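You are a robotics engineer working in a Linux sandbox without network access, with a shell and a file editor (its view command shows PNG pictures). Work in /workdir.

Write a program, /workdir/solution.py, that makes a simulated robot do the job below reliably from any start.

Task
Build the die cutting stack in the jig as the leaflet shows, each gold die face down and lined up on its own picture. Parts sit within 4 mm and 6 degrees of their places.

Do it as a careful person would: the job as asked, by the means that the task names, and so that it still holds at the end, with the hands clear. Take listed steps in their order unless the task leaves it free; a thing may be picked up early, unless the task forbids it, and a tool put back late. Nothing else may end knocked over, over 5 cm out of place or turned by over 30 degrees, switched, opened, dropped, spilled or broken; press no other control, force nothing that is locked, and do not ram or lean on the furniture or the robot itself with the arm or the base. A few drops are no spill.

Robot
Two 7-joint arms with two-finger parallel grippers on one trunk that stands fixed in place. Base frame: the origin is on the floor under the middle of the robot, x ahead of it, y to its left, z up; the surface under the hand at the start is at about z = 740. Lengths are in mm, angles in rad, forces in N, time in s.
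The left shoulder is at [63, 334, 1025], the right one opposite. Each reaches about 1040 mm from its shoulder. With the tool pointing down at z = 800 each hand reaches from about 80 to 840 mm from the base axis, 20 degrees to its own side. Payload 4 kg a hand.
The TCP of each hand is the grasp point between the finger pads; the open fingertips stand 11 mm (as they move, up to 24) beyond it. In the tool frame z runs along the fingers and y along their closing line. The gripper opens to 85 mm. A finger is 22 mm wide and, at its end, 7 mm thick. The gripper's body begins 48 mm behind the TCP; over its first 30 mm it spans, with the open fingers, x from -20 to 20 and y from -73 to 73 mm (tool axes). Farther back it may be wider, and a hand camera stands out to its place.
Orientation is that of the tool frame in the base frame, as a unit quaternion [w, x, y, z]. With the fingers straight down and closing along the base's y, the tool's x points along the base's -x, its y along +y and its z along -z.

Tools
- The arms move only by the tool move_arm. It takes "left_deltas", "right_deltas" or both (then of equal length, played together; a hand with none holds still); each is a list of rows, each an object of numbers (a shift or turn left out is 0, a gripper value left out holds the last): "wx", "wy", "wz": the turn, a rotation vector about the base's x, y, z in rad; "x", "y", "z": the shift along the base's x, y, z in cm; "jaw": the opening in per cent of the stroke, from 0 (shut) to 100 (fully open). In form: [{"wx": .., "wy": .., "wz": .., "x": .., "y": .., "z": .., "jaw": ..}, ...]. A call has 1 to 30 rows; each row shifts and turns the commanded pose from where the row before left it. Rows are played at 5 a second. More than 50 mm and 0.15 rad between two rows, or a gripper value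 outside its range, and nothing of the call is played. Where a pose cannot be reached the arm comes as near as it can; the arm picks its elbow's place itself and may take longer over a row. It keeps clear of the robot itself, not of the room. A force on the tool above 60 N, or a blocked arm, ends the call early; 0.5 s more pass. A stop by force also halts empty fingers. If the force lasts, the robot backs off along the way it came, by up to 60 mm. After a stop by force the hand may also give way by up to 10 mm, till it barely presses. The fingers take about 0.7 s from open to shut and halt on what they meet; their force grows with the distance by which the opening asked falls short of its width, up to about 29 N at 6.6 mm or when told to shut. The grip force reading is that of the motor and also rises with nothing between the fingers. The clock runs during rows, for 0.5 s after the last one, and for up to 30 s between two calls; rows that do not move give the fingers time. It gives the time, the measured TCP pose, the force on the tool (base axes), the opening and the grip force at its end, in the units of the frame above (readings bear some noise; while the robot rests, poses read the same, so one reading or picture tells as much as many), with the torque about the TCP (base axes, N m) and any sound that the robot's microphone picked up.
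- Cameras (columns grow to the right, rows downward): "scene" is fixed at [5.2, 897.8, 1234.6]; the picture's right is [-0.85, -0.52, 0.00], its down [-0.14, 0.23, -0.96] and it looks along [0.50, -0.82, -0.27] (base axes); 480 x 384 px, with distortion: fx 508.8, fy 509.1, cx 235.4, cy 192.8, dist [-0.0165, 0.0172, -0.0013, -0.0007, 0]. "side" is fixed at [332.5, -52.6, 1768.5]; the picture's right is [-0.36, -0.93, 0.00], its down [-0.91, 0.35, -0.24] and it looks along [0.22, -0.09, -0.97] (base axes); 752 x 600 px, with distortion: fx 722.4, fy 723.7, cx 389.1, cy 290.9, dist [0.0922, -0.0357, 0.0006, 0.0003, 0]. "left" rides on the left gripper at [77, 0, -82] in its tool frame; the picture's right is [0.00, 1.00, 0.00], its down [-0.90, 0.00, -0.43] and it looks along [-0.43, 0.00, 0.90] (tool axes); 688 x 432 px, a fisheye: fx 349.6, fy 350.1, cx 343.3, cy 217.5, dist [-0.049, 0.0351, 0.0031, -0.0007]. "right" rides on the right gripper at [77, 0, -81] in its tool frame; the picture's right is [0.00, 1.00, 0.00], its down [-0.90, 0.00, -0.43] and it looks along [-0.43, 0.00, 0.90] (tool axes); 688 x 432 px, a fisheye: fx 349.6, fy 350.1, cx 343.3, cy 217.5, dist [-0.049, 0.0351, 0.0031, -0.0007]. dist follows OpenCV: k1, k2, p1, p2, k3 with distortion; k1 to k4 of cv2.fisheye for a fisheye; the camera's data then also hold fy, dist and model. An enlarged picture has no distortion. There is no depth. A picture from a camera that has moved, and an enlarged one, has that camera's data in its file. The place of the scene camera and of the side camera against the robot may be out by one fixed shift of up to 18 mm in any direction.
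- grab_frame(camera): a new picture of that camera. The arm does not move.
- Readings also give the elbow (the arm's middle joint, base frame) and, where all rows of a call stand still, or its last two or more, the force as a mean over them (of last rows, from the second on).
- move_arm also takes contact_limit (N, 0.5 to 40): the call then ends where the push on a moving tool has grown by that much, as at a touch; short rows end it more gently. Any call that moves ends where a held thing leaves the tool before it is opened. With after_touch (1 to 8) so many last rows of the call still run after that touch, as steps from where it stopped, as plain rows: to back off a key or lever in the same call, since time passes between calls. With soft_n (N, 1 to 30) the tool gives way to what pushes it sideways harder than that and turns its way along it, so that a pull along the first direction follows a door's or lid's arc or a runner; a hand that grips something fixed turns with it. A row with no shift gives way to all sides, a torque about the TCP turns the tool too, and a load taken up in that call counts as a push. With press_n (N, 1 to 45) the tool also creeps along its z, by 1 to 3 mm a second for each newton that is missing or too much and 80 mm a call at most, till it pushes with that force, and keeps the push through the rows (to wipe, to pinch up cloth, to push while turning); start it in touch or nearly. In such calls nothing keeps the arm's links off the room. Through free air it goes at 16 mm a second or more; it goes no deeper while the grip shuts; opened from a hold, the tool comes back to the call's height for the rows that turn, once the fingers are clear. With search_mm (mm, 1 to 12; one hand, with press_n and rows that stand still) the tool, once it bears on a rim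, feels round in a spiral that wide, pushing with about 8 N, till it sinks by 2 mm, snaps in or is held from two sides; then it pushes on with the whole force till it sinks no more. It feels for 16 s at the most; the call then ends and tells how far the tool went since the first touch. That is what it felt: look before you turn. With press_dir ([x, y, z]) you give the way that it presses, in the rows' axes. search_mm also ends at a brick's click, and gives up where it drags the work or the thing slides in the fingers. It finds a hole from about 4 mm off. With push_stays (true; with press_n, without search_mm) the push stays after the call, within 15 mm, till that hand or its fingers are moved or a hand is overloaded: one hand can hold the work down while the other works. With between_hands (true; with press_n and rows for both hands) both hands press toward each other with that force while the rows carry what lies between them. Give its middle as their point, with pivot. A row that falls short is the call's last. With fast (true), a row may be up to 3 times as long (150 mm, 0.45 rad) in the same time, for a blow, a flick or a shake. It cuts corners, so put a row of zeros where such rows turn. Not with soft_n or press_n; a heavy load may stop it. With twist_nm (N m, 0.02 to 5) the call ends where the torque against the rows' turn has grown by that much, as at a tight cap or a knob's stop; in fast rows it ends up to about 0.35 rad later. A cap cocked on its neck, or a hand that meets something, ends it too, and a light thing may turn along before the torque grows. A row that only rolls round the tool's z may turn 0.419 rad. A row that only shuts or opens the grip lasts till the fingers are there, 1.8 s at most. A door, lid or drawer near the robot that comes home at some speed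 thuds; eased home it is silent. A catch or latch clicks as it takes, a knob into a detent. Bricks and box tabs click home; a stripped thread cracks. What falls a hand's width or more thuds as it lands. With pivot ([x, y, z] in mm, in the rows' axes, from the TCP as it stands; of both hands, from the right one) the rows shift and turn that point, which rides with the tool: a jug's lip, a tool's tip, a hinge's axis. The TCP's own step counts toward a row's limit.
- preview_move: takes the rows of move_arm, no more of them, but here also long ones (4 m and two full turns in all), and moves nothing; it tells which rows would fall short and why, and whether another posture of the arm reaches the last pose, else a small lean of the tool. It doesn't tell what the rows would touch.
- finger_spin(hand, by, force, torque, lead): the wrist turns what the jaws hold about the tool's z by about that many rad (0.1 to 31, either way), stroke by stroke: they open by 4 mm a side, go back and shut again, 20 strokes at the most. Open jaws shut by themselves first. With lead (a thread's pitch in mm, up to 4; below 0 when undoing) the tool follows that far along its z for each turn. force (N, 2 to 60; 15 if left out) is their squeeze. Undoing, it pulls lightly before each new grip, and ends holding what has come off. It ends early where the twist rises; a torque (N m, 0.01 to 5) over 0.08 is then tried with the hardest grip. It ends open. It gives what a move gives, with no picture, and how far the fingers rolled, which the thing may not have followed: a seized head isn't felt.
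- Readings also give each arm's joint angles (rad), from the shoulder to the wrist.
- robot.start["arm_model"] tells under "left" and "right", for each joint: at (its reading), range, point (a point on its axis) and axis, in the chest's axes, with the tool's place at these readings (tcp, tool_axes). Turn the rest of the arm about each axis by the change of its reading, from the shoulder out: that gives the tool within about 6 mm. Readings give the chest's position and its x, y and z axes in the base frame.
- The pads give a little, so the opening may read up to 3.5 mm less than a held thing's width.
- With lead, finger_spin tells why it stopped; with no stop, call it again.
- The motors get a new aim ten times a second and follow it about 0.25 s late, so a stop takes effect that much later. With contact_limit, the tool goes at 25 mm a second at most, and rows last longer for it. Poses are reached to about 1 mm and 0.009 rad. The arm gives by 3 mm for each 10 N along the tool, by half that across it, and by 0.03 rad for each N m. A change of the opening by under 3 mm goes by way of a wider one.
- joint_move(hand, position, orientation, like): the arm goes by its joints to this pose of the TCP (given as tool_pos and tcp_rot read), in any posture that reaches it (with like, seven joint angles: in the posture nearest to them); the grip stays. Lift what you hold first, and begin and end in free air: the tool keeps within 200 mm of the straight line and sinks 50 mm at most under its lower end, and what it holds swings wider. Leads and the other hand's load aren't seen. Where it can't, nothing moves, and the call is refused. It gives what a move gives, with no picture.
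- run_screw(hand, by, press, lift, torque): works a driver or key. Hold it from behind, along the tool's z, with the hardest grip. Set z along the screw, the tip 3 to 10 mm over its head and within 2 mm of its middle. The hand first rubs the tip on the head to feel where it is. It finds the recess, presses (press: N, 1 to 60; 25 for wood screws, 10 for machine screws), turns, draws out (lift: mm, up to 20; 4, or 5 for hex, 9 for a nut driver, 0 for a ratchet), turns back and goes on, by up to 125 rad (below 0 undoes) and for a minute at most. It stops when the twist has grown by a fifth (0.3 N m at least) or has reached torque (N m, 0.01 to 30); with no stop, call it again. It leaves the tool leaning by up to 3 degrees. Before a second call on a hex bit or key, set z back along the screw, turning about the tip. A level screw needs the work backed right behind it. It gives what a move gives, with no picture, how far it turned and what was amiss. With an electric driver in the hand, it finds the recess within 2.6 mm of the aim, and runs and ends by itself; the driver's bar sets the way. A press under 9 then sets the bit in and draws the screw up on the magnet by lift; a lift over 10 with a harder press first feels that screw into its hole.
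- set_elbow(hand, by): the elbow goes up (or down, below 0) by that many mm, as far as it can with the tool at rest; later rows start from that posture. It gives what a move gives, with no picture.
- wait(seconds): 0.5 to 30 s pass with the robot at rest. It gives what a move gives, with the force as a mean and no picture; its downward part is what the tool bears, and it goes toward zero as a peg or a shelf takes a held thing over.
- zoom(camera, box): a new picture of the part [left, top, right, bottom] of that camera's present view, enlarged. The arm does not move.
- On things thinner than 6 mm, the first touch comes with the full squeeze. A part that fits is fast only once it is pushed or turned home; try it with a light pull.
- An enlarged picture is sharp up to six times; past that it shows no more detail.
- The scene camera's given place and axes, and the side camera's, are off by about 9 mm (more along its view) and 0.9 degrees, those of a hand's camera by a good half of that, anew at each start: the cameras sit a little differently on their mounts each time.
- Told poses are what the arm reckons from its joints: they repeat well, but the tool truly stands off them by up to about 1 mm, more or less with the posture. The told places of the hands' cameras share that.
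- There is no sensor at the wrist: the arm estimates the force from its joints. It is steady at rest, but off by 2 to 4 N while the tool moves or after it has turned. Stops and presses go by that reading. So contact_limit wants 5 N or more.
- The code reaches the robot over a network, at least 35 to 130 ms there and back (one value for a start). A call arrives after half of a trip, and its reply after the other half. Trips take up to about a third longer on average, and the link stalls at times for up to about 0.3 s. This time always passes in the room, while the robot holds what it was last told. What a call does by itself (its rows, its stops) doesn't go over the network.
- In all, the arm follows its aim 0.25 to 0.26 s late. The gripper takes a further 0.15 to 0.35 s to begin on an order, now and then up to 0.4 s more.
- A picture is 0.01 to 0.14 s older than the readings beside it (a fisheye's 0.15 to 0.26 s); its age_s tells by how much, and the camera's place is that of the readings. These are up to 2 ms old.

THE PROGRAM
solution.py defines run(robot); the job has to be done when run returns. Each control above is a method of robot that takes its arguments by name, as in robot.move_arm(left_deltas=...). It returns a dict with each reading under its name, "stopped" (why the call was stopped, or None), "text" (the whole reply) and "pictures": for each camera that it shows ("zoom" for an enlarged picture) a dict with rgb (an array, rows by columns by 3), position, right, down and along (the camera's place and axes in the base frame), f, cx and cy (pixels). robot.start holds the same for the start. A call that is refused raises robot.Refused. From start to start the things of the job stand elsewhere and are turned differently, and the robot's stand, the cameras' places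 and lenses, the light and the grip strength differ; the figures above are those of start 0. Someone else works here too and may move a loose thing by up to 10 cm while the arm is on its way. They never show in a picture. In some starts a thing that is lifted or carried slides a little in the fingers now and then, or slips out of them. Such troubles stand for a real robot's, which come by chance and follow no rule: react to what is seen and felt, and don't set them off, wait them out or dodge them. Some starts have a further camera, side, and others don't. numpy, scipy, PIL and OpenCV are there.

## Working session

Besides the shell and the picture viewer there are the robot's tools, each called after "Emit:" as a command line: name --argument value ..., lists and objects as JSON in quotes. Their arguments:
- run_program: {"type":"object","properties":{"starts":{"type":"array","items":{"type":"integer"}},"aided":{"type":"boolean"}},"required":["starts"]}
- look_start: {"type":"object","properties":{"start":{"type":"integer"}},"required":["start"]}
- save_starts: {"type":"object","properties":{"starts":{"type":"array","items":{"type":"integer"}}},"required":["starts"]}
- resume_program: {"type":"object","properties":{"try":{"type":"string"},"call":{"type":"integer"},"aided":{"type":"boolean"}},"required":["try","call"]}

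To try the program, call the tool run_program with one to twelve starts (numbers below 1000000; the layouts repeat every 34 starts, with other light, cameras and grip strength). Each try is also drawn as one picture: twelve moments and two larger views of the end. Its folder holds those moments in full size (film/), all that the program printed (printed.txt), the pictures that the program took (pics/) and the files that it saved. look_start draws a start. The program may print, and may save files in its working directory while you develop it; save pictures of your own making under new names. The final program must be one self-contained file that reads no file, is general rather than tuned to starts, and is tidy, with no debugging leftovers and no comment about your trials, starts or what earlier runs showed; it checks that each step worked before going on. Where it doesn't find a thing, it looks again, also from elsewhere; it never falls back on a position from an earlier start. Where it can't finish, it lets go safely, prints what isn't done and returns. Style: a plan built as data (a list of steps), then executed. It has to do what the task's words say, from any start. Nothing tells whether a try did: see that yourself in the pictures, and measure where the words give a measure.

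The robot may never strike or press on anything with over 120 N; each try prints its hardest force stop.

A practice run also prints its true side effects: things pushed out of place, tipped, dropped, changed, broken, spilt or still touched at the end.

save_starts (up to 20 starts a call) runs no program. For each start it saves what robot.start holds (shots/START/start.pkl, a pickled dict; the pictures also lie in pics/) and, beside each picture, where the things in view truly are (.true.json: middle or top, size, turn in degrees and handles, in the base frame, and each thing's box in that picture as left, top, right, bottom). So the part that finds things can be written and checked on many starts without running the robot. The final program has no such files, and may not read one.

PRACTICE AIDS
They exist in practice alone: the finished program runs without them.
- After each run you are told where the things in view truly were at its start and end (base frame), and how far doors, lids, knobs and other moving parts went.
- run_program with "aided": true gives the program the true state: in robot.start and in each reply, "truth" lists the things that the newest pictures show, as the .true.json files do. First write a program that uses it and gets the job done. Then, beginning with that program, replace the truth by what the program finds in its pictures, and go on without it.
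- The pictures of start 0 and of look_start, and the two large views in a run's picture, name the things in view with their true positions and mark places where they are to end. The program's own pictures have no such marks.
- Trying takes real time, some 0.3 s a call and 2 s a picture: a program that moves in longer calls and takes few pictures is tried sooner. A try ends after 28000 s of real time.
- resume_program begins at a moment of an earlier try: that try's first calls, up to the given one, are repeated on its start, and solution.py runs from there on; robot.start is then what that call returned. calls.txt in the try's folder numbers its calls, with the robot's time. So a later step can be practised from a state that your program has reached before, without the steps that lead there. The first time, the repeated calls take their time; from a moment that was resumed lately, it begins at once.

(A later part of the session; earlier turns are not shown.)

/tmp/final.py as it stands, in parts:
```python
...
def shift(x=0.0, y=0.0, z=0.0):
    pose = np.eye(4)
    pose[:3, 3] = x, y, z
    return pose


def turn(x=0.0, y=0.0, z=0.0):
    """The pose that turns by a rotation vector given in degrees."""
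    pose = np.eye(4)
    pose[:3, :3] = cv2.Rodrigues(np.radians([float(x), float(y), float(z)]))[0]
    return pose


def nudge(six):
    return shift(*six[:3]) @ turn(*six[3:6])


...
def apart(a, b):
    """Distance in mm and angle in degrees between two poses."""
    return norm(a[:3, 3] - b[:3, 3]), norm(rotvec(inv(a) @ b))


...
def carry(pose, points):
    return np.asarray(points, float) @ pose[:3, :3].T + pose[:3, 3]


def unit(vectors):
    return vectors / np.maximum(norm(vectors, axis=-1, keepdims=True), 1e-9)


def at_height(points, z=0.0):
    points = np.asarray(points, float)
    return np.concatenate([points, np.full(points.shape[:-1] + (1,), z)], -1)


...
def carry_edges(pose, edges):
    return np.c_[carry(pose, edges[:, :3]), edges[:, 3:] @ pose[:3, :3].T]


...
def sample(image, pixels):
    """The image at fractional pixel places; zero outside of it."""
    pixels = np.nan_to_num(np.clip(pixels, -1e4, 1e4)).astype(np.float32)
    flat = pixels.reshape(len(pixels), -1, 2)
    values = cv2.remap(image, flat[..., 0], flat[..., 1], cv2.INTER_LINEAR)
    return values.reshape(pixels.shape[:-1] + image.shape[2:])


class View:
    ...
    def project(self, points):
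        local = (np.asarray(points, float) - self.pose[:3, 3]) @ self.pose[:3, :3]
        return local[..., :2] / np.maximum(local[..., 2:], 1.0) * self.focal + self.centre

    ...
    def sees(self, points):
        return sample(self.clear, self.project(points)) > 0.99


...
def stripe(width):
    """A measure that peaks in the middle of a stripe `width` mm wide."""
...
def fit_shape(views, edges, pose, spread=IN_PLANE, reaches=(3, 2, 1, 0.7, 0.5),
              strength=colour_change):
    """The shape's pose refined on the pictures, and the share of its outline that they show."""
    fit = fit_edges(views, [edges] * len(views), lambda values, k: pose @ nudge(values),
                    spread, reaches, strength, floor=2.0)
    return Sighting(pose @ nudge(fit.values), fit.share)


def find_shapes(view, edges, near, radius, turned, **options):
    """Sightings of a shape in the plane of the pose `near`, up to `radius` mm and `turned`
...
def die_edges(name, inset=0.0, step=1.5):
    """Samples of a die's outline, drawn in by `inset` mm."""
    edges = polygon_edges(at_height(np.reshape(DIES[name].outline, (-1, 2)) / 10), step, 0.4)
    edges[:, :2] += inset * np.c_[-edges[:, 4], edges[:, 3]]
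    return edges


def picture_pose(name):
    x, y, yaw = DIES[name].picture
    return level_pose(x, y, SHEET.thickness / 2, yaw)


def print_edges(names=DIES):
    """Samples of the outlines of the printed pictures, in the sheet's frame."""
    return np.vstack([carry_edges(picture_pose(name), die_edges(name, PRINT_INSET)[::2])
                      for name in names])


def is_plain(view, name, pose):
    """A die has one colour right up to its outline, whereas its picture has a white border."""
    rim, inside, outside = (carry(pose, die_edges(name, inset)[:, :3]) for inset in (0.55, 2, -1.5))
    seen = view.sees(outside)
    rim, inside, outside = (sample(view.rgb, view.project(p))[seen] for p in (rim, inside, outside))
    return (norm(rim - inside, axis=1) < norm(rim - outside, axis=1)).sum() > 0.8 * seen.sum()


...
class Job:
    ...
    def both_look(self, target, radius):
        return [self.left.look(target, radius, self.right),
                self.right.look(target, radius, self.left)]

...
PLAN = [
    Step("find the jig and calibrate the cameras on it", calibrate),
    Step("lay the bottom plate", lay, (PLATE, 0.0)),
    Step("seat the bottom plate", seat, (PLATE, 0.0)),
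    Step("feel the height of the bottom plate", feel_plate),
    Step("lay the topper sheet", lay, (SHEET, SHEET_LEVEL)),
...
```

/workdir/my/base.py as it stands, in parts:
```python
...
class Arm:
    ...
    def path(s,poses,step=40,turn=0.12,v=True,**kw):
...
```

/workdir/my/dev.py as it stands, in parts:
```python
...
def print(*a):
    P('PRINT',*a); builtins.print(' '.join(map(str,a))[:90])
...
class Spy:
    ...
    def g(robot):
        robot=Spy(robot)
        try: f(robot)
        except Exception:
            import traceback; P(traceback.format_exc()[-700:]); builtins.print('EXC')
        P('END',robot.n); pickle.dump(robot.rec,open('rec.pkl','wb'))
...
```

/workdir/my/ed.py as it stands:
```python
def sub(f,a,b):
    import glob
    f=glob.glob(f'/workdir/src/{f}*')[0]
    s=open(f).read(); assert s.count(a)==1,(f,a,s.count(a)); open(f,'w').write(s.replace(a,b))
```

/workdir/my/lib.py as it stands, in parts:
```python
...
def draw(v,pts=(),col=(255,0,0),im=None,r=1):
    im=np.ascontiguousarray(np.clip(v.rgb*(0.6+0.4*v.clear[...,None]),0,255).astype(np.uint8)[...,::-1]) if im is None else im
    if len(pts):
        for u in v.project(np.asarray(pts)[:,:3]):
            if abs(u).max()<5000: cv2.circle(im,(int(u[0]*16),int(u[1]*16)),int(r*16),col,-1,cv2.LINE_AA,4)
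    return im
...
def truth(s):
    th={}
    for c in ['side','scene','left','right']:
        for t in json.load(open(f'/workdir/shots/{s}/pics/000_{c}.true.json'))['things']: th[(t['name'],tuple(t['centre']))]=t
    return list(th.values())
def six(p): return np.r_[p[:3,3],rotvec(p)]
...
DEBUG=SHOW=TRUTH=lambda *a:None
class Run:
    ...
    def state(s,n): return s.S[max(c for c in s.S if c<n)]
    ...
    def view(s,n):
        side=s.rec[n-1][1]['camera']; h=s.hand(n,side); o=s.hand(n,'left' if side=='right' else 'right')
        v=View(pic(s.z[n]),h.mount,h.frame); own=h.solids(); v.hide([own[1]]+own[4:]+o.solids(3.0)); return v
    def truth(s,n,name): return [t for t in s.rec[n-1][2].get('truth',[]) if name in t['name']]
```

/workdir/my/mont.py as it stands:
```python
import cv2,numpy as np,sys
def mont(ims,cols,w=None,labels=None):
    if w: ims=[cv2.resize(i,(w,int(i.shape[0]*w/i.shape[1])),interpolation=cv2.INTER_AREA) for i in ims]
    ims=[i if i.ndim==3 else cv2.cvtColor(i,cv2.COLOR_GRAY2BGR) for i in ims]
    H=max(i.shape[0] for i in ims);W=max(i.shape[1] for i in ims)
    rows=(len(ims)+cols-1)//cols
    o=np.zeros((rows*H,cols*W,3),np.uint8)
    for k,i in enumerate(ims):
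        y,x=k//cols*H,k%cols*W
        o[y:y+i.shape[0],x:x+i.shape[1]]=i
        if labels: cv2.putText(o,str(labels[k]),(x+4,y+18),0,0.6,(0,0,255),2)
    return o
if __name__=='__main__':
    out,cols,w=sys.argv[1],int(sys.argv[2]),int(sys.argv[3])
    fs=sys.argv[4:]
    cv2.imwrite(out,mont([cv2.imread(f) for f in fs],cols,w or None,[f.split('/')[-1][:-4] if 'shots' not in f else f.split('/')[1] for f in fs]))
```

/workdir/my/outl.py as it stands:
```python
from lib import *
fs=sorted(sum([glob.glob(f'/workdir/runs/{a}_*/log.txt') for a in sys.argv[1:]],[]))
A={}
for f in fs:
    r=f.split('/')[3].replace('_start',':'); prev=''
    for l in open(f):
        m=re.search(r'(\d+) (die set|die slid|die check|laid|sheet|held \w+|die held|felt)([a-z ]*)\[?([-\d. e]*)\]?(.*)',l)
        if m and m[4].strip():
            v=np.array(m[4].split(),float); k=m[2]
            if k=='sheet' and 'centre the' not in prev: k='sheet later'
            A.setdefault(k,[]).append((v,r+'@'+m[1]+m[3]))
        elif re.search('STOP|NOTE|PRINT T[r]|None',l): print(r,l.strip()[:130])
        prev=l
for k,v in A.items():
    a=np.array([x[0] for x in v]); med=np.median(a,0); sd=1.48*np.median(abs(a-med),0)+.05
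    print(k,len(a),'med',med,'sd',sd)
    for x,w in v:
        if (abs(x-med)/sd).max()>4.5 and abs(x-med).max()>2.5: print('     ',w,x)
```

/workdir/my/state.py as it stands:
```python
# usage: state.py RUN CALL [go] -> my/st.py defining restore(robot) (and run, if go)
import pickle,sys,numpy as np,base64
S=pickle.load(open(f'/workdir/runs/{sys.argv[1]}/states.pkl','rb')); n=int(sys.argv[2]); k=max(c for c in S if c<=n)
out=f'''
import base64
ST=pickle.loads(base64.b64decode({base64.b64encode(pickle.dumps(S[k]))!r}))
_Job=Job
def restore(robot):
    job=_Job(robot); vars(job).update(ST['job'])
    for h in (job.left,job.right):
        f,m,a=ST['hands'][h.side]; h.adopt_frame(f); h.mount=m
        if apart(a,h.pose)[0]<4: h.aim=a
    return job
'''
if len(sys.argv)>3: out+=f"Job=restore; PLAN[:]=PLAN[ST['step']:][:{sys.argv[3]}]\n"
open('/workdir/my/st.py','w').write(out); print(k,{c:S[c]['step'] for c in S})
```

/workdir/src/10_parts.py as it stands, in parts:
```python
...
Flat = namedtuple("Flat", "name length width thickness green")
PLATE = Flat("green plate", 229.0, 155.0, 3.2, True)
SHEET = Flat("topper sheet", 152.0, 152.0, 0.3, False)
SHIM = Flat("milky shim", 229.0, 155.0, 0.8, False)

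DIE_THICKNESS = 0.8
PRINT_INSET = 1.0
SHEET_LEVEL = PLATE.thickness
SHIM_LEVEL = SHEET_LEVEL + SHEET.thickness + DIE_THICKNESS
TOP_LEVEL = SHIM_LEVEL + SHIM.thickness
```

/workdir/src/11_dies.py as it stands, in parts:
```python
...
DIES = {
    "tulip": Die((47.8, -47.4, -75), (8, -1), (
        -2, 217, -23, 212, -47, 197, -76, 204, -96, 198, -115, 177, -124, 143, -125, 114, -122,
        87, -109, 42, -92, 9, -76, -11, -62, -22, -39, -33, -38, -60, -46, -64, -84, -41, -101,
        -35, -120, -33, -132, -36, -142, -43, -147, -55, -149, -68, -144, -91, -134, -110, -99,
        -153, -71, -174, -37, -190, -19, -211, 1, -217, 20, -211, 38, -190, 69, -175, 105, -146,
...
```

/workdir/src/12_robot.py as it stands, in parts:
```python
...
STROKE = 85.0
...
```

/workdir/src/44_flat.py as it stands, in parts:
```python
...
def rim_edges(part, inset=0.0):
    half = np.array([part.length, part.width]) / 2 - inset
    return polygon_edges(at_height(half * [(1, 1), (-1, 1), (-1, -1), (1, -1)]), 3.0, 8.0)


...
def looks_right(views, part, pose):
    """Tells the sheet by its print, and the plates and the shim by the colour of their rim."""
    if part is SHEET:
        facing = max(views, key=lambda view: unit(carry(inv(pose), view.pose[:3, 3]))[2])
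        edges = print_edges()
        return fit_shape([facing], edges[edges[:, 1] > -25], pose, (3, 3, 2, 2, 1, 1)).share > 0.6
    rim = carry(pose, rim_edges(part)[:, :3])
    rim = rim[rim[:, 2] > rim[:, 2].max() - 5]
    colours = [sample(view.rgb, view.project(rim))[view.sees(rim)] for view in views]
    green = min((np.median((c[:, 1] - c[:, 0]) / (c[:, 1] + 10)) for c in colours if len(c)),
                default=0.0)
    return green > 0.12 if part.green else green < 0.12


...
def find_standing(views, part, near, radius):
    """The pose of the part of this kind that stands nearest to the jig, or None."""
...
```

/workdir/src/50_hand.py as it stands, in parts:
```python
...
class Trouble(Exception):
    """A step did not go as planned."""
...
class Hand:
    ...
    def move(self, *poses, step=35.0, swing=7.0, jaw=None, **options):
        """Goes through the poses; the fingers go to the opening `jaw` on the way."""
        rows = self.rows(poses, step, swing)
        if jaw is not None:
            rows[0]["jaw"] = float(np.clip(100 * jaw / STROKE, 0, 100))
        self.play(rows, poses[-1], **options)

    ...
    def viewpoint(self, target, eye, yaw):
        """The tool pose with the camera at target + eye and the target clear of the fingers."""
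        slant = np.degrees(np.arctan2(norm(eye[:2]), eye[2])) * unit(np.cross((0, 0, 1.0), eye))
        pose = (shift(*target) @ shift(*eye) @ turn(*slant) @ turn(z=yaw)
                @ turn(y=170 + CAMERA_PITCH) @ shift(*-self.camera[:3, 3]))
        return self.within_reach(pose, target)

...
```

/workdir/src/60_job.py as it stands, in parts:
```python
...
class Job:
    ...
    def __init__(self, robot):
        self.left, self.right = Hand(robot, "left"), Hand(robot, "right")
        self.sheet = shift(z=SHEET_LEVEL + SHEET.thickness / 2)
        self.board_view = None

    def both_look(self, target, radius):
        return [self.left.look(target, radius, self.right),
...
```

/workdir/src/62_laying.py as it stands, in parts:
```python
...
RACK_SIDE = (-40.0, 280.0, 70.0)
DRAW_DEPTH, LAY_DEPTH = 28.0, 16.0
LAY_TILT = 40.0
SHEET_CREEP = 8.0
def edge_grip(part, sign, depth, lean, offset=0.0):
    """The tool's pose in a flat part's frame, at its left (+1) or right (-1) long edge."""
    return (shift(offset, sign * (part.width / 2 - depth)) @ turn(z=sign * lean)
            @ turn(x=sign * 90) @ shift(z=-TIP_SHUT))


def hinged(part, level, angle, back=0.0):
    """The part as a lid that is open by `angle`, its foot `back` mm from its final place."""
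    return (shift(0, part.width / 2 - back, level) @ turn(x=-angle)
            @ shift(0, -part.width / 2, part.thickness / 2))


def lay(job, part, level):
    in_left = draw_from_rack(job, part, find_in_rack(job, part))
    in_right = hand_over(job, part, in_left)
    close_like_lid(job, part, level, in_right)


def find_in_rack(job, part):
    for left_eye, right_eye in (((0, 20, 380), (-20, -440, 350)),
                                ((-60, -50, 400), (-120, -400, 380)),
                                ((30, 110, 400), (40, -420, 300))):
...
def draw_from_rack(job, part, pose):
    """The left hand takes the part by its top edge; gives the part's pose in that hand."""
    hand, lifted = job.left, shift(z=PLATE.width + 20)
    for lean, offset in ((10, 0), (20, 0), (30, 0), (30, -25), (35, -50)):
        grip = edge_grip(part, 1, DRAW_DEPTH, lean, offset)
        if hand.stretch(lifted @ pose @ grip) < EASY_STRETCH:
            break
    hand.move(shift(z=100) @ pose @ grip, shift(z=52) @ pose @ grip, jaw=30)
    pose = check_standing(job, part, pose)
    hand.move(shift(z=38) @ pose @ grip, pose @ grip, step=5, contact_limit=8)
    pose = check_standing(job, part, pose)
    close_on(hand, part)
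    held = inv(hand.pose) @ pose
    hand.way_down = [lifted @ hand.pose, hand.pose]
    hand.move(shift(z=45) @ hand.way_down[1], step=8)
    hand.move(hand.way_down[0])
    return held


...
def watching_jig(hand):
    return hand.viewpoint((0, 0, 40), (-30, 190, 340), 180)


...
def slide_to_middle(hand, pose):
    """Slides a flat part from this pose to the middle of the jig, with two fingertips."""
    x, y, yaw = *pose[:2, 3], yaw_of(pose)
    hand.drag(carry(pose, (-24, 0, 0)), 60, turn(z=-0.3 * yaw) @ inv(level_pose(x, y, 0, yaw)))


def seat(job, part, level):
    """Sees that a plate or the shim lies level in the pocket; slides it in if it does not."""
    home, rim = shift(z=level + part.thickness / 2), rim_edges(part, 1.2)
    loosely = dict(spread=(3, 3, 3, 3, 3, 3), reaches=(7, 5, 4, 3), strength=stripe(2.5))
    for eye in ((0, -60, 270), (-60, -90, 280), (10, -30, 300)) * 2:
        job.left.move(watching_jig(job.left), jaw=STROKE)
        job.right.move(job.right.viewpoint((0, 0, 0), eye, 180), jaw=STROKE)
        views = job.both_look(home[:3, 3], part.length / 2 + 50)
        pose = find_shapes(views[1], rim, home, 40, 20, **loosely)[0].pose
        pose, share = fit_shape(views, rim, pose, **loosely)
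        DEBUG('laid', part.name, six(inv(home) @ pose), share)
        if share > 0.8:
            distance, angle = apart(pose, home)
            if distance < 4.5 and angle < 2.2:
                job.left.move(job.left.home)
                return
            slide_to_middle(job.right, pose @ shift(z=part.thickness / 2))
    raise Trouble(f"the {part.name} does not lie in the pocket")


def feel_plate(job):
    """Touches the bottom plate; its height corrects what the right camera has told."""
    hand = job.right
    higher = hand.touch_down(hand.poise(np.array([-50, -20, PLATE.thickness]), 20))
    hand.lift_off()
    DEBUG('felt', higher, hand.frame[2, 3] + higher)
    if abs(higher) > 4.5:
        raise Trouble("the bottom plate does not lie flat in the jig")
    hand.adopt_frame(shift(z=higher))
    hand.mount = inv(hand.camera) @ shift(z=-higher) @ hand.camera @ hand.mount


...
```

```bash
cd /workdir && for s in 5 4; do grep -E "held (left|right)|gripped" runs/035_start$s/log.txt | cut -c1-90; echo; done; grep -h -B5 "die check bow None" runs/036_start215/log.txt runs/036_start219/log.txt | grep bow| cut -c1-90; cat > my/t.py <<'EOF'
from lib import *
R=Run('035_start5')
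for n in range(326,336):
    k,kw,r=R.rec[n-1]
    if 'time_s' in r and k!='zoom': print(n,k,r['time_s'],r['left_tool_pos'],r['left_finger_gap'],r['left_gripper_force'],r['left_contact_force'],r['left_ft_torque'])
    else: print(n,k,[(t['centre'],t['tilt']) for t in R.truth(n,'green')])
EOF
python3 my/t.py
```

```text
  43 gripped left 3.1 [-3.2 -0.6 -0.8]
  47 held left [-1.48  2.17  0.54  0.1   0.33 -0.23] 1.0 3.1
  50 gripped right 3.1 [-1.4  0.2  5.5]
  54 held right [ 3.74 -0.57  1.43 -0.21 -0.08  0.15] 1.0 3.1
  80 gripped left 0.4 [-1.5 -1.1 -1. ]
  84 held left [ 0.24  0.61  1.01 -0.07 -0.29 -0.39] 0.99 0.4
  87 gripped right 0.4 [-0.8  1.3  4.7]
  91 held right [ 0.34  0.8   0.93  0.05  0.01 -0.06] 0.99 0.4
  298 gripped left 0.8 [-0.6 -3.8  0.4]
  302 held left [ 0.94  0.53  1.36 -0.07 -0.06  0.13] 1.0 0.8
  305 gripped right 0.8 [-3.4 -2.4  1.9]
  309 held right [ 0.5   0.37 -0.38  1.1   0.02 -0.18] 0.98 0.8
  330 gripped left 3.1 [ 0.3  0.  -1.5]
  334 held left [ -6.67 -25.33   1.47   0.77   0.69  -1.14] 0.96 3.6
  337 gripped right 3.1 [-3.4 -1.   2.3]
  341 held right [ 4.78  3.69 -0.37 -0.71 -0.04  0.86] 1.0 3.1

  43 gripped left 3.2 [-0.8 -1.6  0.9]
  47 held left [-3.59 -3.24 -0.27  0.25  0.18 -0.67] 1.0 3.2
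  50 gripped right 3.2 [ 1.3  4.5 -2.1]
  54 held right [ 2.15  0.13 -0.19 -0.4  -0.08  0.33] 1.0 3.2
  80 gripped left 0.3 [-0.2 -1.4  1. ]
  84 held left [ 0.8  -2.1   2.04 -0.42 -0.72 -0.04] 0.99 0.3
  87 gripped right 0.3 [ 1.3  3.7 -4.1]
  91 held right [-0.52  1.57 -0.31 -0.26  0.02 -0.34] 1.0 0.3
  261 gripped left 0.8 [ 0.2 -1.   1.8]
  265 held left [-0.17 -0.72  0.82  0.38  0.03  0.37] 1.0 0.8
  268 gripped right 0.8 [ 2.8  1.4 -6.7]
  272 held right [ 0.44  0.92 -0.52 -0.28  0.04 -0.52] 1.0 0.8
  293 gripped left 3.2 [-0.7 -1.4  0.3]
  297 held left [ 1.9   1.71  0.41  0.92  0.88 -0.29] 1.0 3.2
  300 gripped right 3.2 [ 3.6  2.2 -3.2]
  304 held right [-0.48 -1.48  0.08 -0.46 -0.07  0.11] 1.0 3.2

  285 spot bow [ 3.14 -8.49  6.79] 0.07 False
  285 spot bow [ 1.4  -5.68 -1.09] 0.06 False
  285 spot bow [ 2.98 -0.5  -7.96] 0.04 False
  285 die check bow None
  362 spot bow [-0.19 -0.36  0.03] 0.42 False
  362 spot bow [-0.22 -0.35  0.09] 0.42 False
  362 spot bow [-0.23 -0.35  0.13] 0.42 False
  362 die check bow None
  277 spot bow [-0.03 -1.88  2.16] 0.3 False
  277 spot bow [-0.04 -1.87  2.16] 0.3 False
  277 spot bow [-0.04 -1.87  2.16] 0.3 False
  277 die check bow None
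  383 spot bow [-1.51  0.28 -0.44] 0.47 True
  383 spot bow [-1.51  0.27 -0.45] 0.47 True
  383 spot bow [-1.51  0.28 -0.42] 0.47 True
  383 die check bow None
326 zoom [([683.0, -159.0, 792.0], 0), ([636.0, 158.0, 827.0], 88)]
327 move_arm 565.2 [632.4, 160.8, 900.5] 30.4 0.0 [2.0, 1.0, 1.9] [-0.16, 0.28, -0.08]
328 zoom [([683.0, -159.0, 792.0], 0), ([636.0, 158.0, 827.0], 88)]
329 zoom [([683.0, -159.0, 792.0], 0), ([636.0, 158.0, 827.0], 88)]
330 move_arm 568.3 [632.2, 160.5, 901.0] 3.1 24.9 [0.3, 0.0, -1.5] [-0.39, -0.05, -0.07]
331 move_arm 570.4 [632.2, 161.0, 945.6] 3.1 25.4 [1.6, 1.0, -0.9] [-0.06, 0.17, -0.18]
332 move_arm 572.2 [632.0, 160.7, 1076.0] 3.1 24.5 [2.0, -0.3, -0.3] [-0.09, 0.35, -0.15]
333 move_arm 576.8 [544.3, -46.0, 1011.0] 3.6 24.8 [0.3, 1.8, -2.8] [-0.16, 0.35, -0.09]
334 zoom [([683.0, -159.0, 792.0], 0), ([547.0, -141.0, 1005.0], 5)]
335 move_arm 580.1 [544.5, -46.6, 1010.9] 3.6 24.8 [1.5, 1.8, -1.2] [0.07, 0.14, -0.3]
```

```bash
cd /workdir && cat > my/t.py <<'EOF'
from lib import *
ims=[]
for run,n in (('036_start215',285),('036_start215',362),('036_start219',277),('036_start219',383)):
    R=Run(run); v=R.view(n); g=R.state(n)['job']['sheet']@picture_pose('bow')
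    u=v.project(g[:3,3]).astype(int); im=draw(v)[max(0,u[1]-90):u[1]+90,max(0,u[0]-90):u[0]+90]; ims.append(cv2.resize(im,(300,300),interpolation=cv2.INTER_CUBIC))
cv2.imwrite('my/o.png',np.hstack(ims))
EOF
python3 my/t.py
```

```text
(no output)
```

View /workdir/my/o.png

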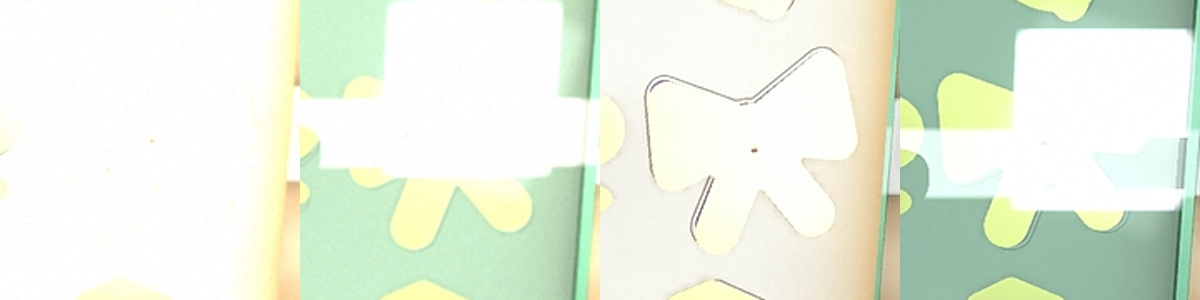

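```bash
cd /workdir && python3 my/outl.py 030 032 2>&1 | grep -v "check bow"| cut -c1-140; cat > my/t.py <<'EOF'
from lib import *
for run,a,b,side,name in (('028_start4',241,247,'left','shim'),('028_start5',76,82,'left','sheet'),('021_start33',116,122,'right','tulip'),('030_start54',240,250,'right','bird'),('032_start62',278,288,'right','bird')):
    try: rec=pickle.load(open(f'runs/{run}/rec.pkl','rb'))
    except Exception as e: print(e); continue
    print(run)
    for n in range(a,b):
        k,kw,r=rec[n-1]
        if 'time_s' in r and k!='zoom' and (r[side+'_gripper_force']>3 or r['stopped']): print(' ',n,k,r['time_s'],r[side+'_tool_pos'],r[side+'_finger_gap'],r[side+'_gripper_force'],(r['stopped'] or '')[:60])
EOF
python3 my/t.py
```

```text
030:48 NOTE 236 right hand out of reach, approached as far as the arm can :: row 1 (row 1: the arm would meet the other arm; short by 3.0
030:48 NOTE 242 right hand out of reach, approached as far as the arm can :: row 2 (row 2: the arm would meet the other arm; short by 6.0
030:48 PRINT Trying to set the bluebird die on its picture: the right hand fell short by 23 mm, 0 deg
030:51 NOTE 248 right hand out of reach, approached as far as the arm can :: row 1 (row 1: the arm would meet the other arm; short by 3.0
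030:51 NOTE 254 right hand out of reach, approached as far as the arm can :: row 2 (row 2: the arm would meet the other arm; short by 15.
030:51 PRINT Trying to set the bluebird die on its picture: the right hand fell short by 32 mm, 0 deg
030:54 STOP 248 move_arm stopped in row 11 (right hand): the held thing left the tool; the commanded pose is now the measured one
030:54 PRINT Trying to set the bluebird die on its picture: stopped in row 11 (right hand): the held thing left the tool; the commanded p
030:54 PRINT Trying to set the bluebird die on its picture: the bluebird die was not found
030:54 PRINT Trying to set the bluebird die on its picture: the bluebird die was not found
030:54 PRINT Trying to set the bluebird die on its picture: the bluebird die was not found
030:67 NOTE 230 right hand out of reach, approached as far as the arm can :: row 2 (row 2: the arm would meet the other arm; short by 3.0
030:67 PRINT Trying to set the bluebird die on its picture: the right hand fell short by 9 mm, 0 deg
032:61 STOP 260 move_arm stopped in row 3 (right hand): the held thing left the tool; the commanded pose is now the measured one
032:61 PRINT Trying to check all dies: stopped in row 3 (right hand): the held thing left the tool; the commanded pose is now the measure
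032:62 PRINT Trying to lay the bottom plate: the green plate is no longer where it was
032:62 PRINT Trying to lay the bottom plate: the green plate is no longer where it was
032:62 PRINT Trying to lay the bottom plate: the green plate is no longer where it was
032:62 STOP 286 move_arm stopped in row 6 (right hand): the held thing left the tool; the commanded pose is now the measured one
032:62 PRINT Trying to set the bluebird die on its picture: stopped in row 6 (right hand): the held thing left the tool; the commanded po
032:62 PRINT Trying to set the bluebird die on its picture: the bluebird die was not found
032:62 PRINT Trying to set the bluebird die on its picture: the bluebird die was not found
032:62 PRINT Trying to set the bluebird die on its picture: the bluebird die was not found
held left 92 med [-0.99  0.27  0.23  0.04  0.05 -0.16] sd [1.29 1.37 1.29 0.35 0.27 0.35]
      030:46@274  [-4.55 -0.42 -0.83  0.32 -1.41  0.2 ]
      030:49@274  [ 0.85 -4.01 -0.2   0.28 -0.38  1.48]
      030:53@47  [-17.18   1.48  -0.49   0.12   0.24  -0.15]
held right 92 med [ 0.34  0.62  0.69 -0.04 -0.06 -0.03] sd [1.41 1.51 0.59 0.29 0.15 0.22]
laid 68 med [-0.17  0.64  0.51  0.1  -0.01  0.  ] sd [0.6  0.53 1.03 0.39 0.19 0.09]
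felt 24 med [ -0.07 789.82] sd [0.29 0.27]
sheet 24 med [-0.48  2.73 -0.25] sd [1.15 0.92 0.28]
sheet later 47 med [0.29 0.56 0.01] sd [0.26 0.38 0.24]
die held 215 med [-0.43  0.33  0.6  -0.59 -0.39 -0.54] sd [0.95 0.67 0.27 0.6  0.61 0.73]
      030:45@228  [ 0.25  0.32  0.64 -0.75  1.74 -5.19]
      030:49@251  [ 0.21 -1.05  0.34  0.03  1.31 -6.69]
      030:54@201  [ 0.21  0.35  0.34 -1.53 -1.16 -4.55]
      030:67@228  [ 0.3  -0.32  0.65 -0.84  1.32  5.13]
      032:56@252  [-0.75  2.06  0.52 -1.12  1.52 -6.36]
      032:59@243  [ 0.62  0.16  0.81 -0.48  1.32  4.24]
      032:61@245  [-1.04 -0.61  0.31 -0.65  0.46 -6.69]
      032:65@259  [-0.12  0.91  0.28 -0.52  1.11 -6.06]
      032:69@238  [-3.13  0.02  0.46 -0.86  0.88 -7.94]
      032:76@210  [-0.81 -0.35  0.33 -1.49  1.16  3.33]
die set 228 med [ 0.17 -0.14 -0.33] sd [0.86 0.78 1.2 ]
      030:54@230 oak leaf  [ 0.55  1.03 -8.36]
      032:63@237 oak leaf  [ 0.35 -0.33 -8.47]
die check 399 med [-0.01 -0.33 -0.61] sd [0.91 0.8  1.07]
die slid 48 med [-0.08 -0.16  0.03] sd [0.7  0.61 0.48]
      030:49@160 wild rose  [-0.07 -0.48 -3.66]
028_start4
  244 move_arm 438.6 [708.2, 118.3, 912.0] 0.8 27.1 
  245 move_arm 440.7 [708.1, 119.5, 957.0] 0.0 27.0 stopped in row 8 (left hand): the held thing left the tool; 
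028_start5
  78 move_arm 149.9 [604.3, 13.7, 910.0] 0.4 20.7 
  79 move_arm 152.1 [605.0, 15.6, 954.8] 0.4 20.6 
  80 move_arm 154.0 [604.3, 15.7, 1085.6] 0.0 21.9 stopped in row 6 (left hand): the held thing left the tool; 
021_start33
  118 move_arm 226.4 [598.9, -290.4, 798.6] 29.6 13.5 
  119 move_arm 228.3 [599.1, -290.4, 863.8] 29.6 13.5 
  120 move_arm 231.1 [725.9, -59.5, 839.3] 25.2 0.1 stopped in row 11 (right hand): the held thing left the toolTraceback (most recent call last):
  File "/workdir/my/t.py", line 7, in <module>
    k,kw,r=rec[n-1]
           ~~~^^^^^
IndexError: list index out of range
```

```bash
cd /workdir
cat > my/t.py <<'EOF'
from lib import *
ims=[]
for name in DIES:
    o=np.reshape(DIES[name].outline,(-1,2))/10; M=cv2.moments(o.astype(np.float32)); c=np.array([M['m10'],M['m01']])/M['m00']
    pts=die_edges(name,step=.2); res=[]
    for d in range(0,360,1):
        f=shift(*c)@turn(z=d-90); e=carry_edges(inv(f),pts); worst=0
        for u0 in (5,7.5):
            s=e[e[:,0]>=u0]; a=s[s[:,1].argmax()]; b=s[s[:,1].argmin()]
            line=unit((a-b)[:2])
            def ang(p,sg):
                n=np.array([p[4],-p[3]]) if p[0]<u0+.4 else np.array([0,sg])
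                return np.degrees(np.arccos(np.clip(sg*n@line,-1,1)))
            worst=max(worst,ang(a,1),ang(b,-1))
        res.append((worst,d,a[0],b[0],a[1]-b[1]))
    res.sort(); print(name,c.round(1),[tuple(np.round(r,0).astype(int).tolist()) for r in res[:3]])
    d=res[0][1]; e=carry(inv(shift(*c)@turn(z=d-90)),at_height(o)); im=np.full((240,240,3),255,np.uint8)
    cv2.polylines(im,[np.round(e[:,:2]*[4,-4]+120).astype(np.int32)],True,(0,0,0)); cv2.line(im,(144,0),(144,240),(0,0,255)); cv2.circle(im,(120,120),2,(255,0,0)); ims.append(im)
ims.append(ims[0]*0+255); cv2.imwrite('my/o.png',np.vstack([np.hstack(ims[:5]),np.hstack(ims[5:])]))
EOF
python3 my/t.py
```

```text
tulip [-0.1  0.9] [(0, 168, 11, 11, 25), (0, 195, 10, 10, 25), (1, 186, 11, 12, 25)]
butterfly [0.  0.7] [(0, 0, 11, 11, 34), (0, 183, 9, 9, 42), (0, 78, 12, 12, 34)]
wild rose [-0.1  1.2] [(3, 291, 8, 8, 28), (3, 138, 8, 8, 28), (3, 186, 8, 8, 29)]
bow [-0.   1.5] [(0, 282, 13, 13, 37), (0, 78, 13, 13, 37), (1, 79, 13, 13, 37)]
teacup [0.  0.4] [(0, 0, 10, 10, 39), (1, 1, 10, 9, 39), (1, 359, 9, 10, 39)]
heart [0.  3.8] [(0, 293, 8, 8, 38), (1, 294, 8, 8, 38), (1, 66, 8, 9, 38)]
gift tag [-0.  -1.2] [(12, 265, 8, 8, 38), (13, 180, 11, 8, 26), (13, 181, 8, 11, 26)]
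oak leaf [0.  2.3] [(7, 166, 8, 8, 27), (9, 183, 10, 10, 25), (9, 177, 10, 11, 25)]
bluebird [-0.7 -0.2] [(1, 179, 8, 8, 44), (1, 180, 9, 8, 43), (2, 177, 8, 9, 43)]
```

View /workdir/my/o.png

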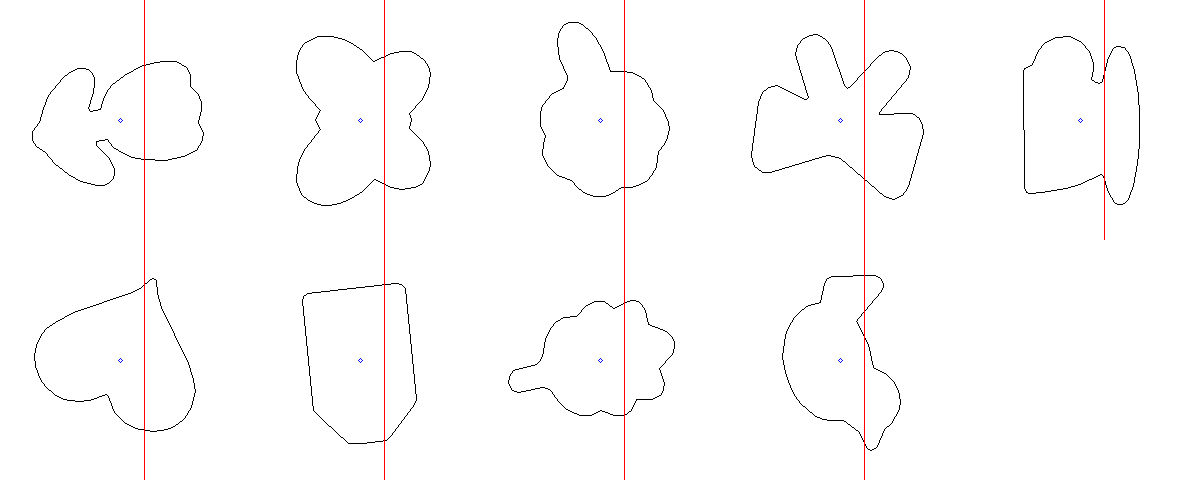

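```bash
cd /workdir && cat > my/t.py <<'EOF'
from lib import *
paper=at_height([(x,y) for x in (-72,-24,24,72) for y in (-70,-24,24,70)],SHEET_LEVEL)
ends=at_height([(x,y) for x in (-105,-90,90,105) for y in (-45,-30,30,45)],SHEET_LEVEL)
A={}
for d in sorted(glob.glob('runs/03[46]_*')):
    R=Run(d[5:]); k=0
    for l in open(d+'/log.txt'):
        m=re.match(r'\s*(\d+) laid',l); m2=re.match(r'\s*(\d+) die check tulip',l)
        if m or m2:
            n=int((m or m2)[1]); v=R.view(n); w=PLAN[R.state(n)['step']].words
            c=[np.median(sample(v.rgb,v.project(p))[v.sees(p)],0) for p in (paper,ends)]
            A.setdefault(w,[]).append([*c[0],*c[1],(c[0][1]-c[0][0])/(c[0][1]+10),(c[1][1]-c[1][0])/(c[1][1]+10),c[1][0]/c[0][0]])
for w,a in A.items():
    a=np.array(a); print(w,len(a)); print('   min',a.min(0)); print('   med',np.median(a,0)); print('   max',a.max(0))
R=Run('036_start219'); ns=[int(l.split()[0]) for l in open(R.d+'/log.txt') if ' laid' in l or 'check tulip' in l]
cv2.imwrite('my/o.png',np.hstack([cv2.resize(draw(R.view(n)),(340,340),interpolation=cv2.INTER_AREA) for n in ns[:4]]))
EOF
python3 my/t.py
```

```text
seat the bottom plate 24
   min [ 91.68 121.15  89.59  83.83 108.39  81.98   0.16   0.17   0.84]
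   med [113.63 152.   120.78 106.15 142.81 113.26   0.22   0.22   0.93]
   max [182.36 227.3  184.15 158.8  199.98 161.05   0.27   0.27   1.02]
check all dies 24
   min [179.59 157.53 122.87  80.16  99.14  66.46  -0.17   0.12   0.43]
   med [205.93 189.47 157.08 100.96 126.18  91.14  -0.1    0.18   0.48]
   max [254.99 254.47 236.18 163.02 194.38 142.28  -0.     0.26   0.64]
seat the shim 24
   min [146.34 136.15 114.2  110.24 116.52  98.72  -0.12   0.02   0.74]
   med [175.64 166.74 155.4  132.81 146.3  140.41  -0.06   0.08   0.76]
   max [254.48 253.03 235.97 205.84 217.77 204.68   0.02   0.14   0.81]
seat the top plate 24
   min [ 99.96 119.77  94.68  84.75 112.21  89.77   0.1    0.2    0.84]
   med [120.64 149.92 119.68 103.9  141.4  114.88   0.16   0.24   0.85]
   max [182.87 215.36 178.98 157.49 201.71 170.41   0.22   0.3    0.87]
check the finished stack 24
   min [ 93.35 112.01  89.93  77.87 102.12  82.87   0.1    0.18   0.82]
   med [115.78 141.91 117.62  97.42 130.6  107.07   0.16   0.23   0.84]
   max [192.89 223.84 185.85 162.27 207.27 172.81   0.22   0.28   0.86]
```

View /workdir/my/o.png

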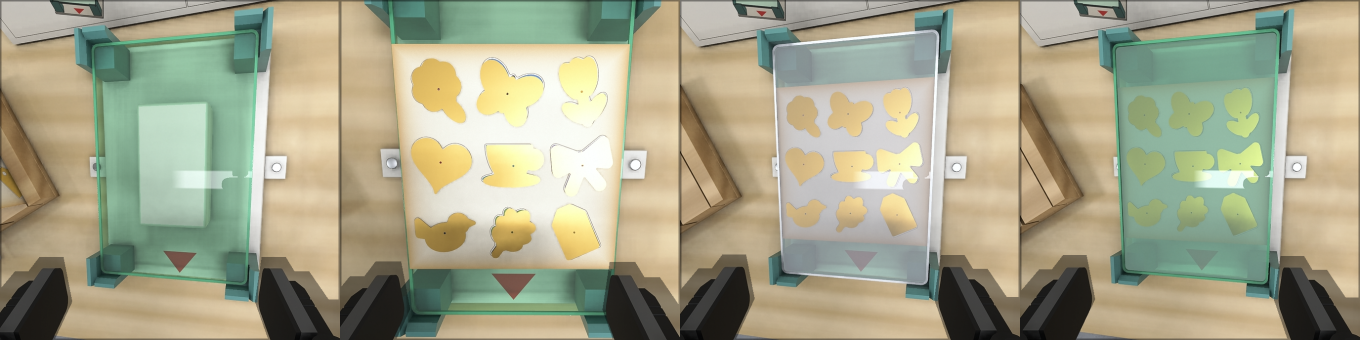

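```bash
cd /workdir && cat > my/t.py <<'EOF'
from lib import *
def g(views,part,pose,inset):
    rim = carry(pose, rim_edges(part,inset)[:, :3]); rim = rim[rim[:, 2] > rim[:, 2].max() - 5]
    colours = [sample(view.rgb, view.project(rim))[view.sees(rim)] for view in views]
    return min((np.median((c[:, 1] - c[:, 0]) / (c[:, 1] + 10)) for c in colours if len(c)), default=0.0)
A={}
for d in sorted(glob.glob('runs/03[46]_*')):
    R=Run(d[5:]); seen=set()
    for l in open(d+'/log.txt'):
        m=re.match(r'\s*(\d+) laid.*\[(.*)\]',l)
        if m:
            n=int(m[1]); st=PLAN[R.state(n)['step']]; part,level=st.arguments
            pose=shift(z=level+part.thickness/2)@nudge(np.array(m[2].split(),float)); V=[R.view(n-1),R.view(n)]
            A.setdefault(st.words,[]).append([g(V,part,pose,i) for i in (0,1.2)])
        m=re.match(r'\s*(\d+) standing',l)
        if m:
            n=int(m[1]); st=PLAN[R.state(n)['step']]; part,level=st.arguments
            if st.words in seen or part is SHEET or d[5:8]!='036': continue
            seen.add(st.words); V=[R.view(n-1),R.view(n)]; pose=find_standing(V,part,RACK_SIDE,230)
            if pose is not None: A.setdefault(st.words,[]).append([g(V,part,pose,i) for i in (0,1.2)])
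for w,a in A.items():
    a=np.array(a); print(w,len(a),'min',a.min(0),'med',np.median(a,0),'max',a.max(0))
EOF
python3 my/t.py
```

```text
seat the bottom plate 24 min [0.19 0.33] med [0.28 0.38] max [0.34 0.42]
seat the shim 24 min [-0.11 -0.1 ] med [-0.02 -0.01] max [0.02 0.04]
seat the top plate 24 min [0.15 0.31] med [0.29 0.38] max [0.34 0.42]
lay the bottom plate 12 min [0.15 0.19] med [0.3  0.31] max [0.38 0.39]
lay the shim 12 min [-0.14 -0.14] med [-0.05 -0.05] max [-0.02 -0.01]
lay the top plate 12 min [0.13 0.24] med [0.26 0.35] max [0.38 0.37]
```

```bash
cd /workdir && cp -r src old/src_036 && cat my/mkdies.py | head -30; cat > my/t.py <<'EOF'
import sys; sys.path.insert(0,'my')
from ed import sub
sub('44', "rim = carry(pose, rim_edges(part)[:, :3])", "rim = carry(pose, rim_edges(part, RIM_WIDTH / 2)[:, :3])")
sub('10', """SHIM = Flat("milky shim", 229.0, 155.0, 0.8, False)
""", """SHIM = Flat("milky shim", 229.0, 155.0, 0.8, False)
RIM_WIDTH = 2.5
""")
sub('62', "DRAW_DEPTH, LAY_DEPTH = 28.0, 16.0\nLAY_TILT = 40.0", "LAY_DEPTH, LAY_TILT = 16.0, 40.0")
sub('62', """    for lean, offset in ((10, 0), (20, 0), (30, 0), (30, -25), (35, -50)):
        grip = edge_grip(part, 1, DRAW_DEPTH, lean, offset)""", """    for depth, lean, offset in ((36, 10, 0), (33, 20, 0), (28, 30, 0), (28, 30, -25), (28, 35, -50)):
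        grip = edge_grip(part, 1, depth, lean, offset)""")
sub('62', """def lay(job, part, level):
    in_left = draw_from_rack(job, part, find_in_rack(job, part))
""", """def lay(job, part, level):
    \"\"\"Brings a flat part from the rack into the jig, unless it has slipped and fallen into it.\"\"\"
    if level in job.slots and see_lying(job, part, level) is not None:
        return
    pose = find_in_rack(job, part)
    if pose[1, 3] > job.slots.setdefault(level, pose)[1, 3] + 60:
        raise Trouble(f"the {part.name} is neither in the rack nor in the jig")
    in_left = draw_from_rack(job, part, pose)
""")
s=open('src/62_laying.py').read(); a=s.index('def seat('); b=s.index('def feel_plate')
s=s[:a]+'''def see_lying(job, part, level):
    """The part's pose if it lies on top of the stack, else None."""
    home, edges = hinged(part, level, 0), rim_edges(part, RIM_WIDTH / 2)
    loosely = dict(spread=(3, 3, 3, 3, 3, 3), reaches=(7, 5, 4, 3), strength=stripe(RIM_WIDTH))
    if part is SHEET:
        edges, loosely["strength"] = print_edges(), colour_change
    job.left.move(watching_jig(job.left), jaw=STROKE)
    for eye in ((0, -60, 270), (-60, -90, 280), (10, -30, 300)):
        job.right.move(job.right.viewpoint((0, 0, 0), eye, 180), jaw=STROKE)
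        views = job.both_look(home[:3, 3], part.length / 2 + 50)
        pose = find_shapes(views[1], edges, home, 40, 20, **loosely)[0].pose
        pose, share = fit_shape(views, edges, pose, **loosely)
        DEBUG('laid', part.name, six(inv(home) @ pose), share, looks_right(views, part, pose))
        if share > 0.8 and looks_right(views, part, pose):
            return pose
    return None


def seat(job, part, level):
    """Sees that a plate or the shim lies level in the pocket; slides it in if it does not."""
    for _ in range(5):
        pose = see_lying(job, part, level)
        if pose is None:
            break
        distance, angle = apart(pose, hinged(part, level, 0))
        if distance < 4.5 and angle < 2.2:
            job.left.move(job.left.home)
            return
        slide_to_middle(job.right, pose @ shift(z=part.thickness / 2))
    raise Trouble(f"the {part.name} does not lie in the pocket")


'''+s[b:]; open('src/62_laying.py','w').write(s)
sub('60', "        self.board_view = None\n\n    def both", "        self.slots, self.pegs = {}, {}\n        self.board_view = None\n\n    def both")
EOF
python3 my/t.py; cat > my/t.py <<'EOF'
from lib import *
# negative test of see_lying's core: expect None for a part that is not yet there
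def core(views,part,level):
    home, edges = hinged(part, level, 0), rim_edges(part, RIM_WIDTH / 2)
    loosely = dict(spread=(3, 3, 3, 3, 3, 3), reaches=(7, 5, 4, 3), strength=stripe(RIM_WIDTH))
    if part is SHEET: edges, loosely["strength"] = print_edges(), colour_change
    pose = find_shapes(views[1], edges, home, 40, 20, **loosely)[0].pose
    pose, share = fit_shape(views, edges, pose, **loosely)
    return f"{share:.2f}{'+' if looks_right(views, part, pose) else '-'}"
for d in sorted(glob.glob('runs/036_*'))[:6]:
    R=Run(d[5:]); ns=[int(l.split()[0]) for l in open(d+'/log.txt') if ' laid' in l]; V=[[R.view(n-1),R.view(n)] for n in ns]
    print('pos',core(V[0],PLATE,0),core(V[1],SHIM,SHIM_LEVEL),core(V[2],PLATE,TOP_LEVEL),'neg',core(V[0],SHEET,SHEET_LEVEL),core(V[0],SHIM,SHIM_LEVEL),core(V[1],PLATE,TOP_LEVEL))
R=Run('032_start62'); print([n for n in R.z if 280<n<310]); R2=Run('030_start54'); print([n for n in R2.z if 245<n<275])
EOF
python3 my/t.py
```

```text
import pickle,numpy as np,textwrap
O=pickle.load(open('/workdir/my/outlines.pkl','rb'))
G={'tulip':((47.8,-47.4,-75),(8,-1)),'butterfly':((47.3,2.1,-110),(90,0)),'wild rose':((47.6,48.1,-90),(130,0)),'bow':((-.2,-48.6,-80),(90,0)),'teacup':((0.,0.,-90),(90,0)),'heart':((-1.4,49.4,-102),(44,-3)),'gift tag':((-46.2,-46.6,-65),(0,-1)),'oak leaf':((-48.4,2.2,-125),(14,0)),'bluebird':((-48.1,47.6,-90),(1,2))}
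out='''
# The dies in the leaflet's order. picture: x, y and turn of the die's picture on the sheet.
# grip: direction and offset of a closing line at which the pads bear on three points or more.
# outline: as the die lies face down, counter-clockwise, in x, y pairs of tenths of a mm.
Die = namedtuple("Die", "picture grip outline")
DIES = {
'''
for n,(p,g) in G.items():
    s=', '.join(str(int(round(v*10))) for v in np.array(O[n]['poly']).ravel())
    out+=f'    "{n}": Die({p}, {g}, (\n'+textwrap.fill(s,97,initial_indent=' '*8,subsequent_indent=' '*8)+')),\n'
open('/workdir/src/11_dies.py','w').write(out+'}\n')
pos 1.00+ 1.00+ 0.99+ neg 0.52- 1.00- 1.00-
pos 0.99+ 1.00+ 0.98+ neg 0.37- 0.99- 1.00-
pos 1.00+ 0.99+ 0.99+ neg 0.50- 1.00- 0.99-
pos 0.99+ 0.99+ 0.99+ neg 0.52- 1.00- 0.99-
pos 0.99+ 0.98+ 0.97+ neg 0.36- 0.99- 0.98-
pos 0.99+ 1.00+ 1.00+ neg 0.69- 0.99- 1.00-
[281, 284, 296, 298, 300, 302, 304, 306]
[247, 258, 260, 262, 264, 266, 268]
```

```bash
cd /workdir && cat > my/t.py <<'EOF'
from lib import *
for name in DIES:
    o=np.reshape(DIES[name].outline,(-1,2))/10; M=cv2.moments(o.astype(np.float32)); c=np.array([M['m10'],M['m01']])/M['m00']
    pts=die_edges(name,step=.2)
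    def q(d,u0):
        f=shift(*c)@turn(z=d-90); e=carry_edges(inv(f),pts)
        s=e[e[:,0]>=u0]; a=s[s[:,1].argmax()]; b=s[s[:,1].argmin()]; line=unit((a-b)[:2])
        def ang(p,sg):
            n=np.array([p[4],-p[3]]) if p[0]<u0+.4 else np.array([0,sg])
            return np.degrees(np.arccos(np.clip(sg*n@line,-1,1)))
        return int(max(ang(a,1),ang(b,-1)))
    best=sorted((int(np.mean([q(d+k,u) for k in (-3,0,3) for u in (4.5,6,7.5)])),d) for d in range(0,360,3))[:3]
    print(name,[[q(180+k,u) for u in (4.5,6,7.5)] for k in (-3,0,3)],best)
for run,ns in (('030_start54',(258,260,262,264)),('032_start62',(296,298,300,302))):
    R=Run(run)
    for n in ns:
        v=R.view(n); t=time.time()
        for flip in (0,180):
            s=find_shapes(v,die_edges('bluebird'),shift(-60,-220,-46)@turn(x=flip),260,180,spread=(4,4,3,15,15,6))
            print(run,n,flip,s[0].pose[:3,3],round(s[0].share,2),round(s[1].share,2),is_plain(v,'bluebird',s[0].pose),round(time.time()-t,1))
EOF
python3 my/t.py; grep -n "start" runs/021_start6/log.txt | head -2; python3 my/state.py 021_start6 110
```

```text
tulip [[5, 5, 5], [3, 3, 3], [3, 3, 3]] [(1, 171), (2, 183), (2, 186)]
butterfly [[1, 1, 1], [1, 1, 0], [0, 0, 0]] [(0, 0), (0, 180), (0, 183)]
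wild rose [[0, 26, 47], [26, 23, 43], [23, 41, 40]] [(4, 141), (8, 297), (9, 138)]
bow [[7, 7, 7], [4, 4, 4], [6, 6, 6]] [(1, 78), (1, 81), (1, 282)]
teacup [[14, 12, 32], [13, 32, 30], [11, 31, 53]] [(1, 0), (2, 3), (3, 357)]
heart [[7, 16, 16], [11, 13, 29], [10, 14, 26]] [(2, 297), (3, 66), (4, 63)]
gift tag [[15, 12, 8], [13, 10, 7], [14, 11, 8]] [(10, 180), (11, 177), (11, 183)]
oak leaf [[48, 61, 2], [52, 0, 0], [47, 63, 1]] [(11, 0), (12, 3), (13, 357)]
bluebird [[1, 1, 0], [1, 1, 0], [4, 3, 63]] [(3, 177), (8, 180), (13, 174)]
030_start54 258 0 [ -68.16 -170.35  -45.67] 0.97 0.44 True 0.8
030_start54 258 180 [ -65.86 -171.66  -47.1 ] 0.51 0.43 True 1.8
030_start54 260 0 [ -68.07 -170.24  -45.78] 0.9 0.45 True 1.1
030_start54 260 180 [ -27.78 -285.9   -46.  ] 0.57 0.53 False 2.2
030_start54 262 0 [ -67.82 -170.23  -46.14] 0.72 0.39 True 1.2
030_start54 262 180 [ -65.15 -170.97  -46.63] 0.53 0.51 False 2.5
030_start54 264 0 [ -68.24 -170.22  -44.71] 0.96 0.54 True 1.2
030_start54 264 180 [ -65.59 -171.73  -45.96] 0.5 0.43 True 2.3
032_start62 296 0 [  92.35 -346.37  -45.35] 0.5 0.37 False 1.4
032_start62 296 180 [  93.12 -348.91  -46.68] 0.65 0.39 False 2.4
032_start62 298 0 [  90.78 -346.05  -45.92] 0.49 0.49 False 1.1
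032_start62 298 180 [  90.09 -348.48  -46.04] 0.99 0.5 True 2.1
032_start62 300 0 [-106.14 -182.49  -46.76] 0.48 0.42 False 1.0
032_start62 300 180 [  93.33 -349.65  -47.06] 0.73 0.44 False 2.1
032_start62 302 0 [  91.7  -345.13  -46.92] 0.55 0.49 True 1.0
032_start62 302 180 [  90.75 -346.86  -45.87] 0.96 0.42 True 2.1
106 {0: 0, 32: 1, 65: 2, 98: 3, 106: 4, 123: 5, 138: 6, 153: 7, 168: 8, 183: 9, 198: 10, 213: 11, 228: 12, 244: 13}
```

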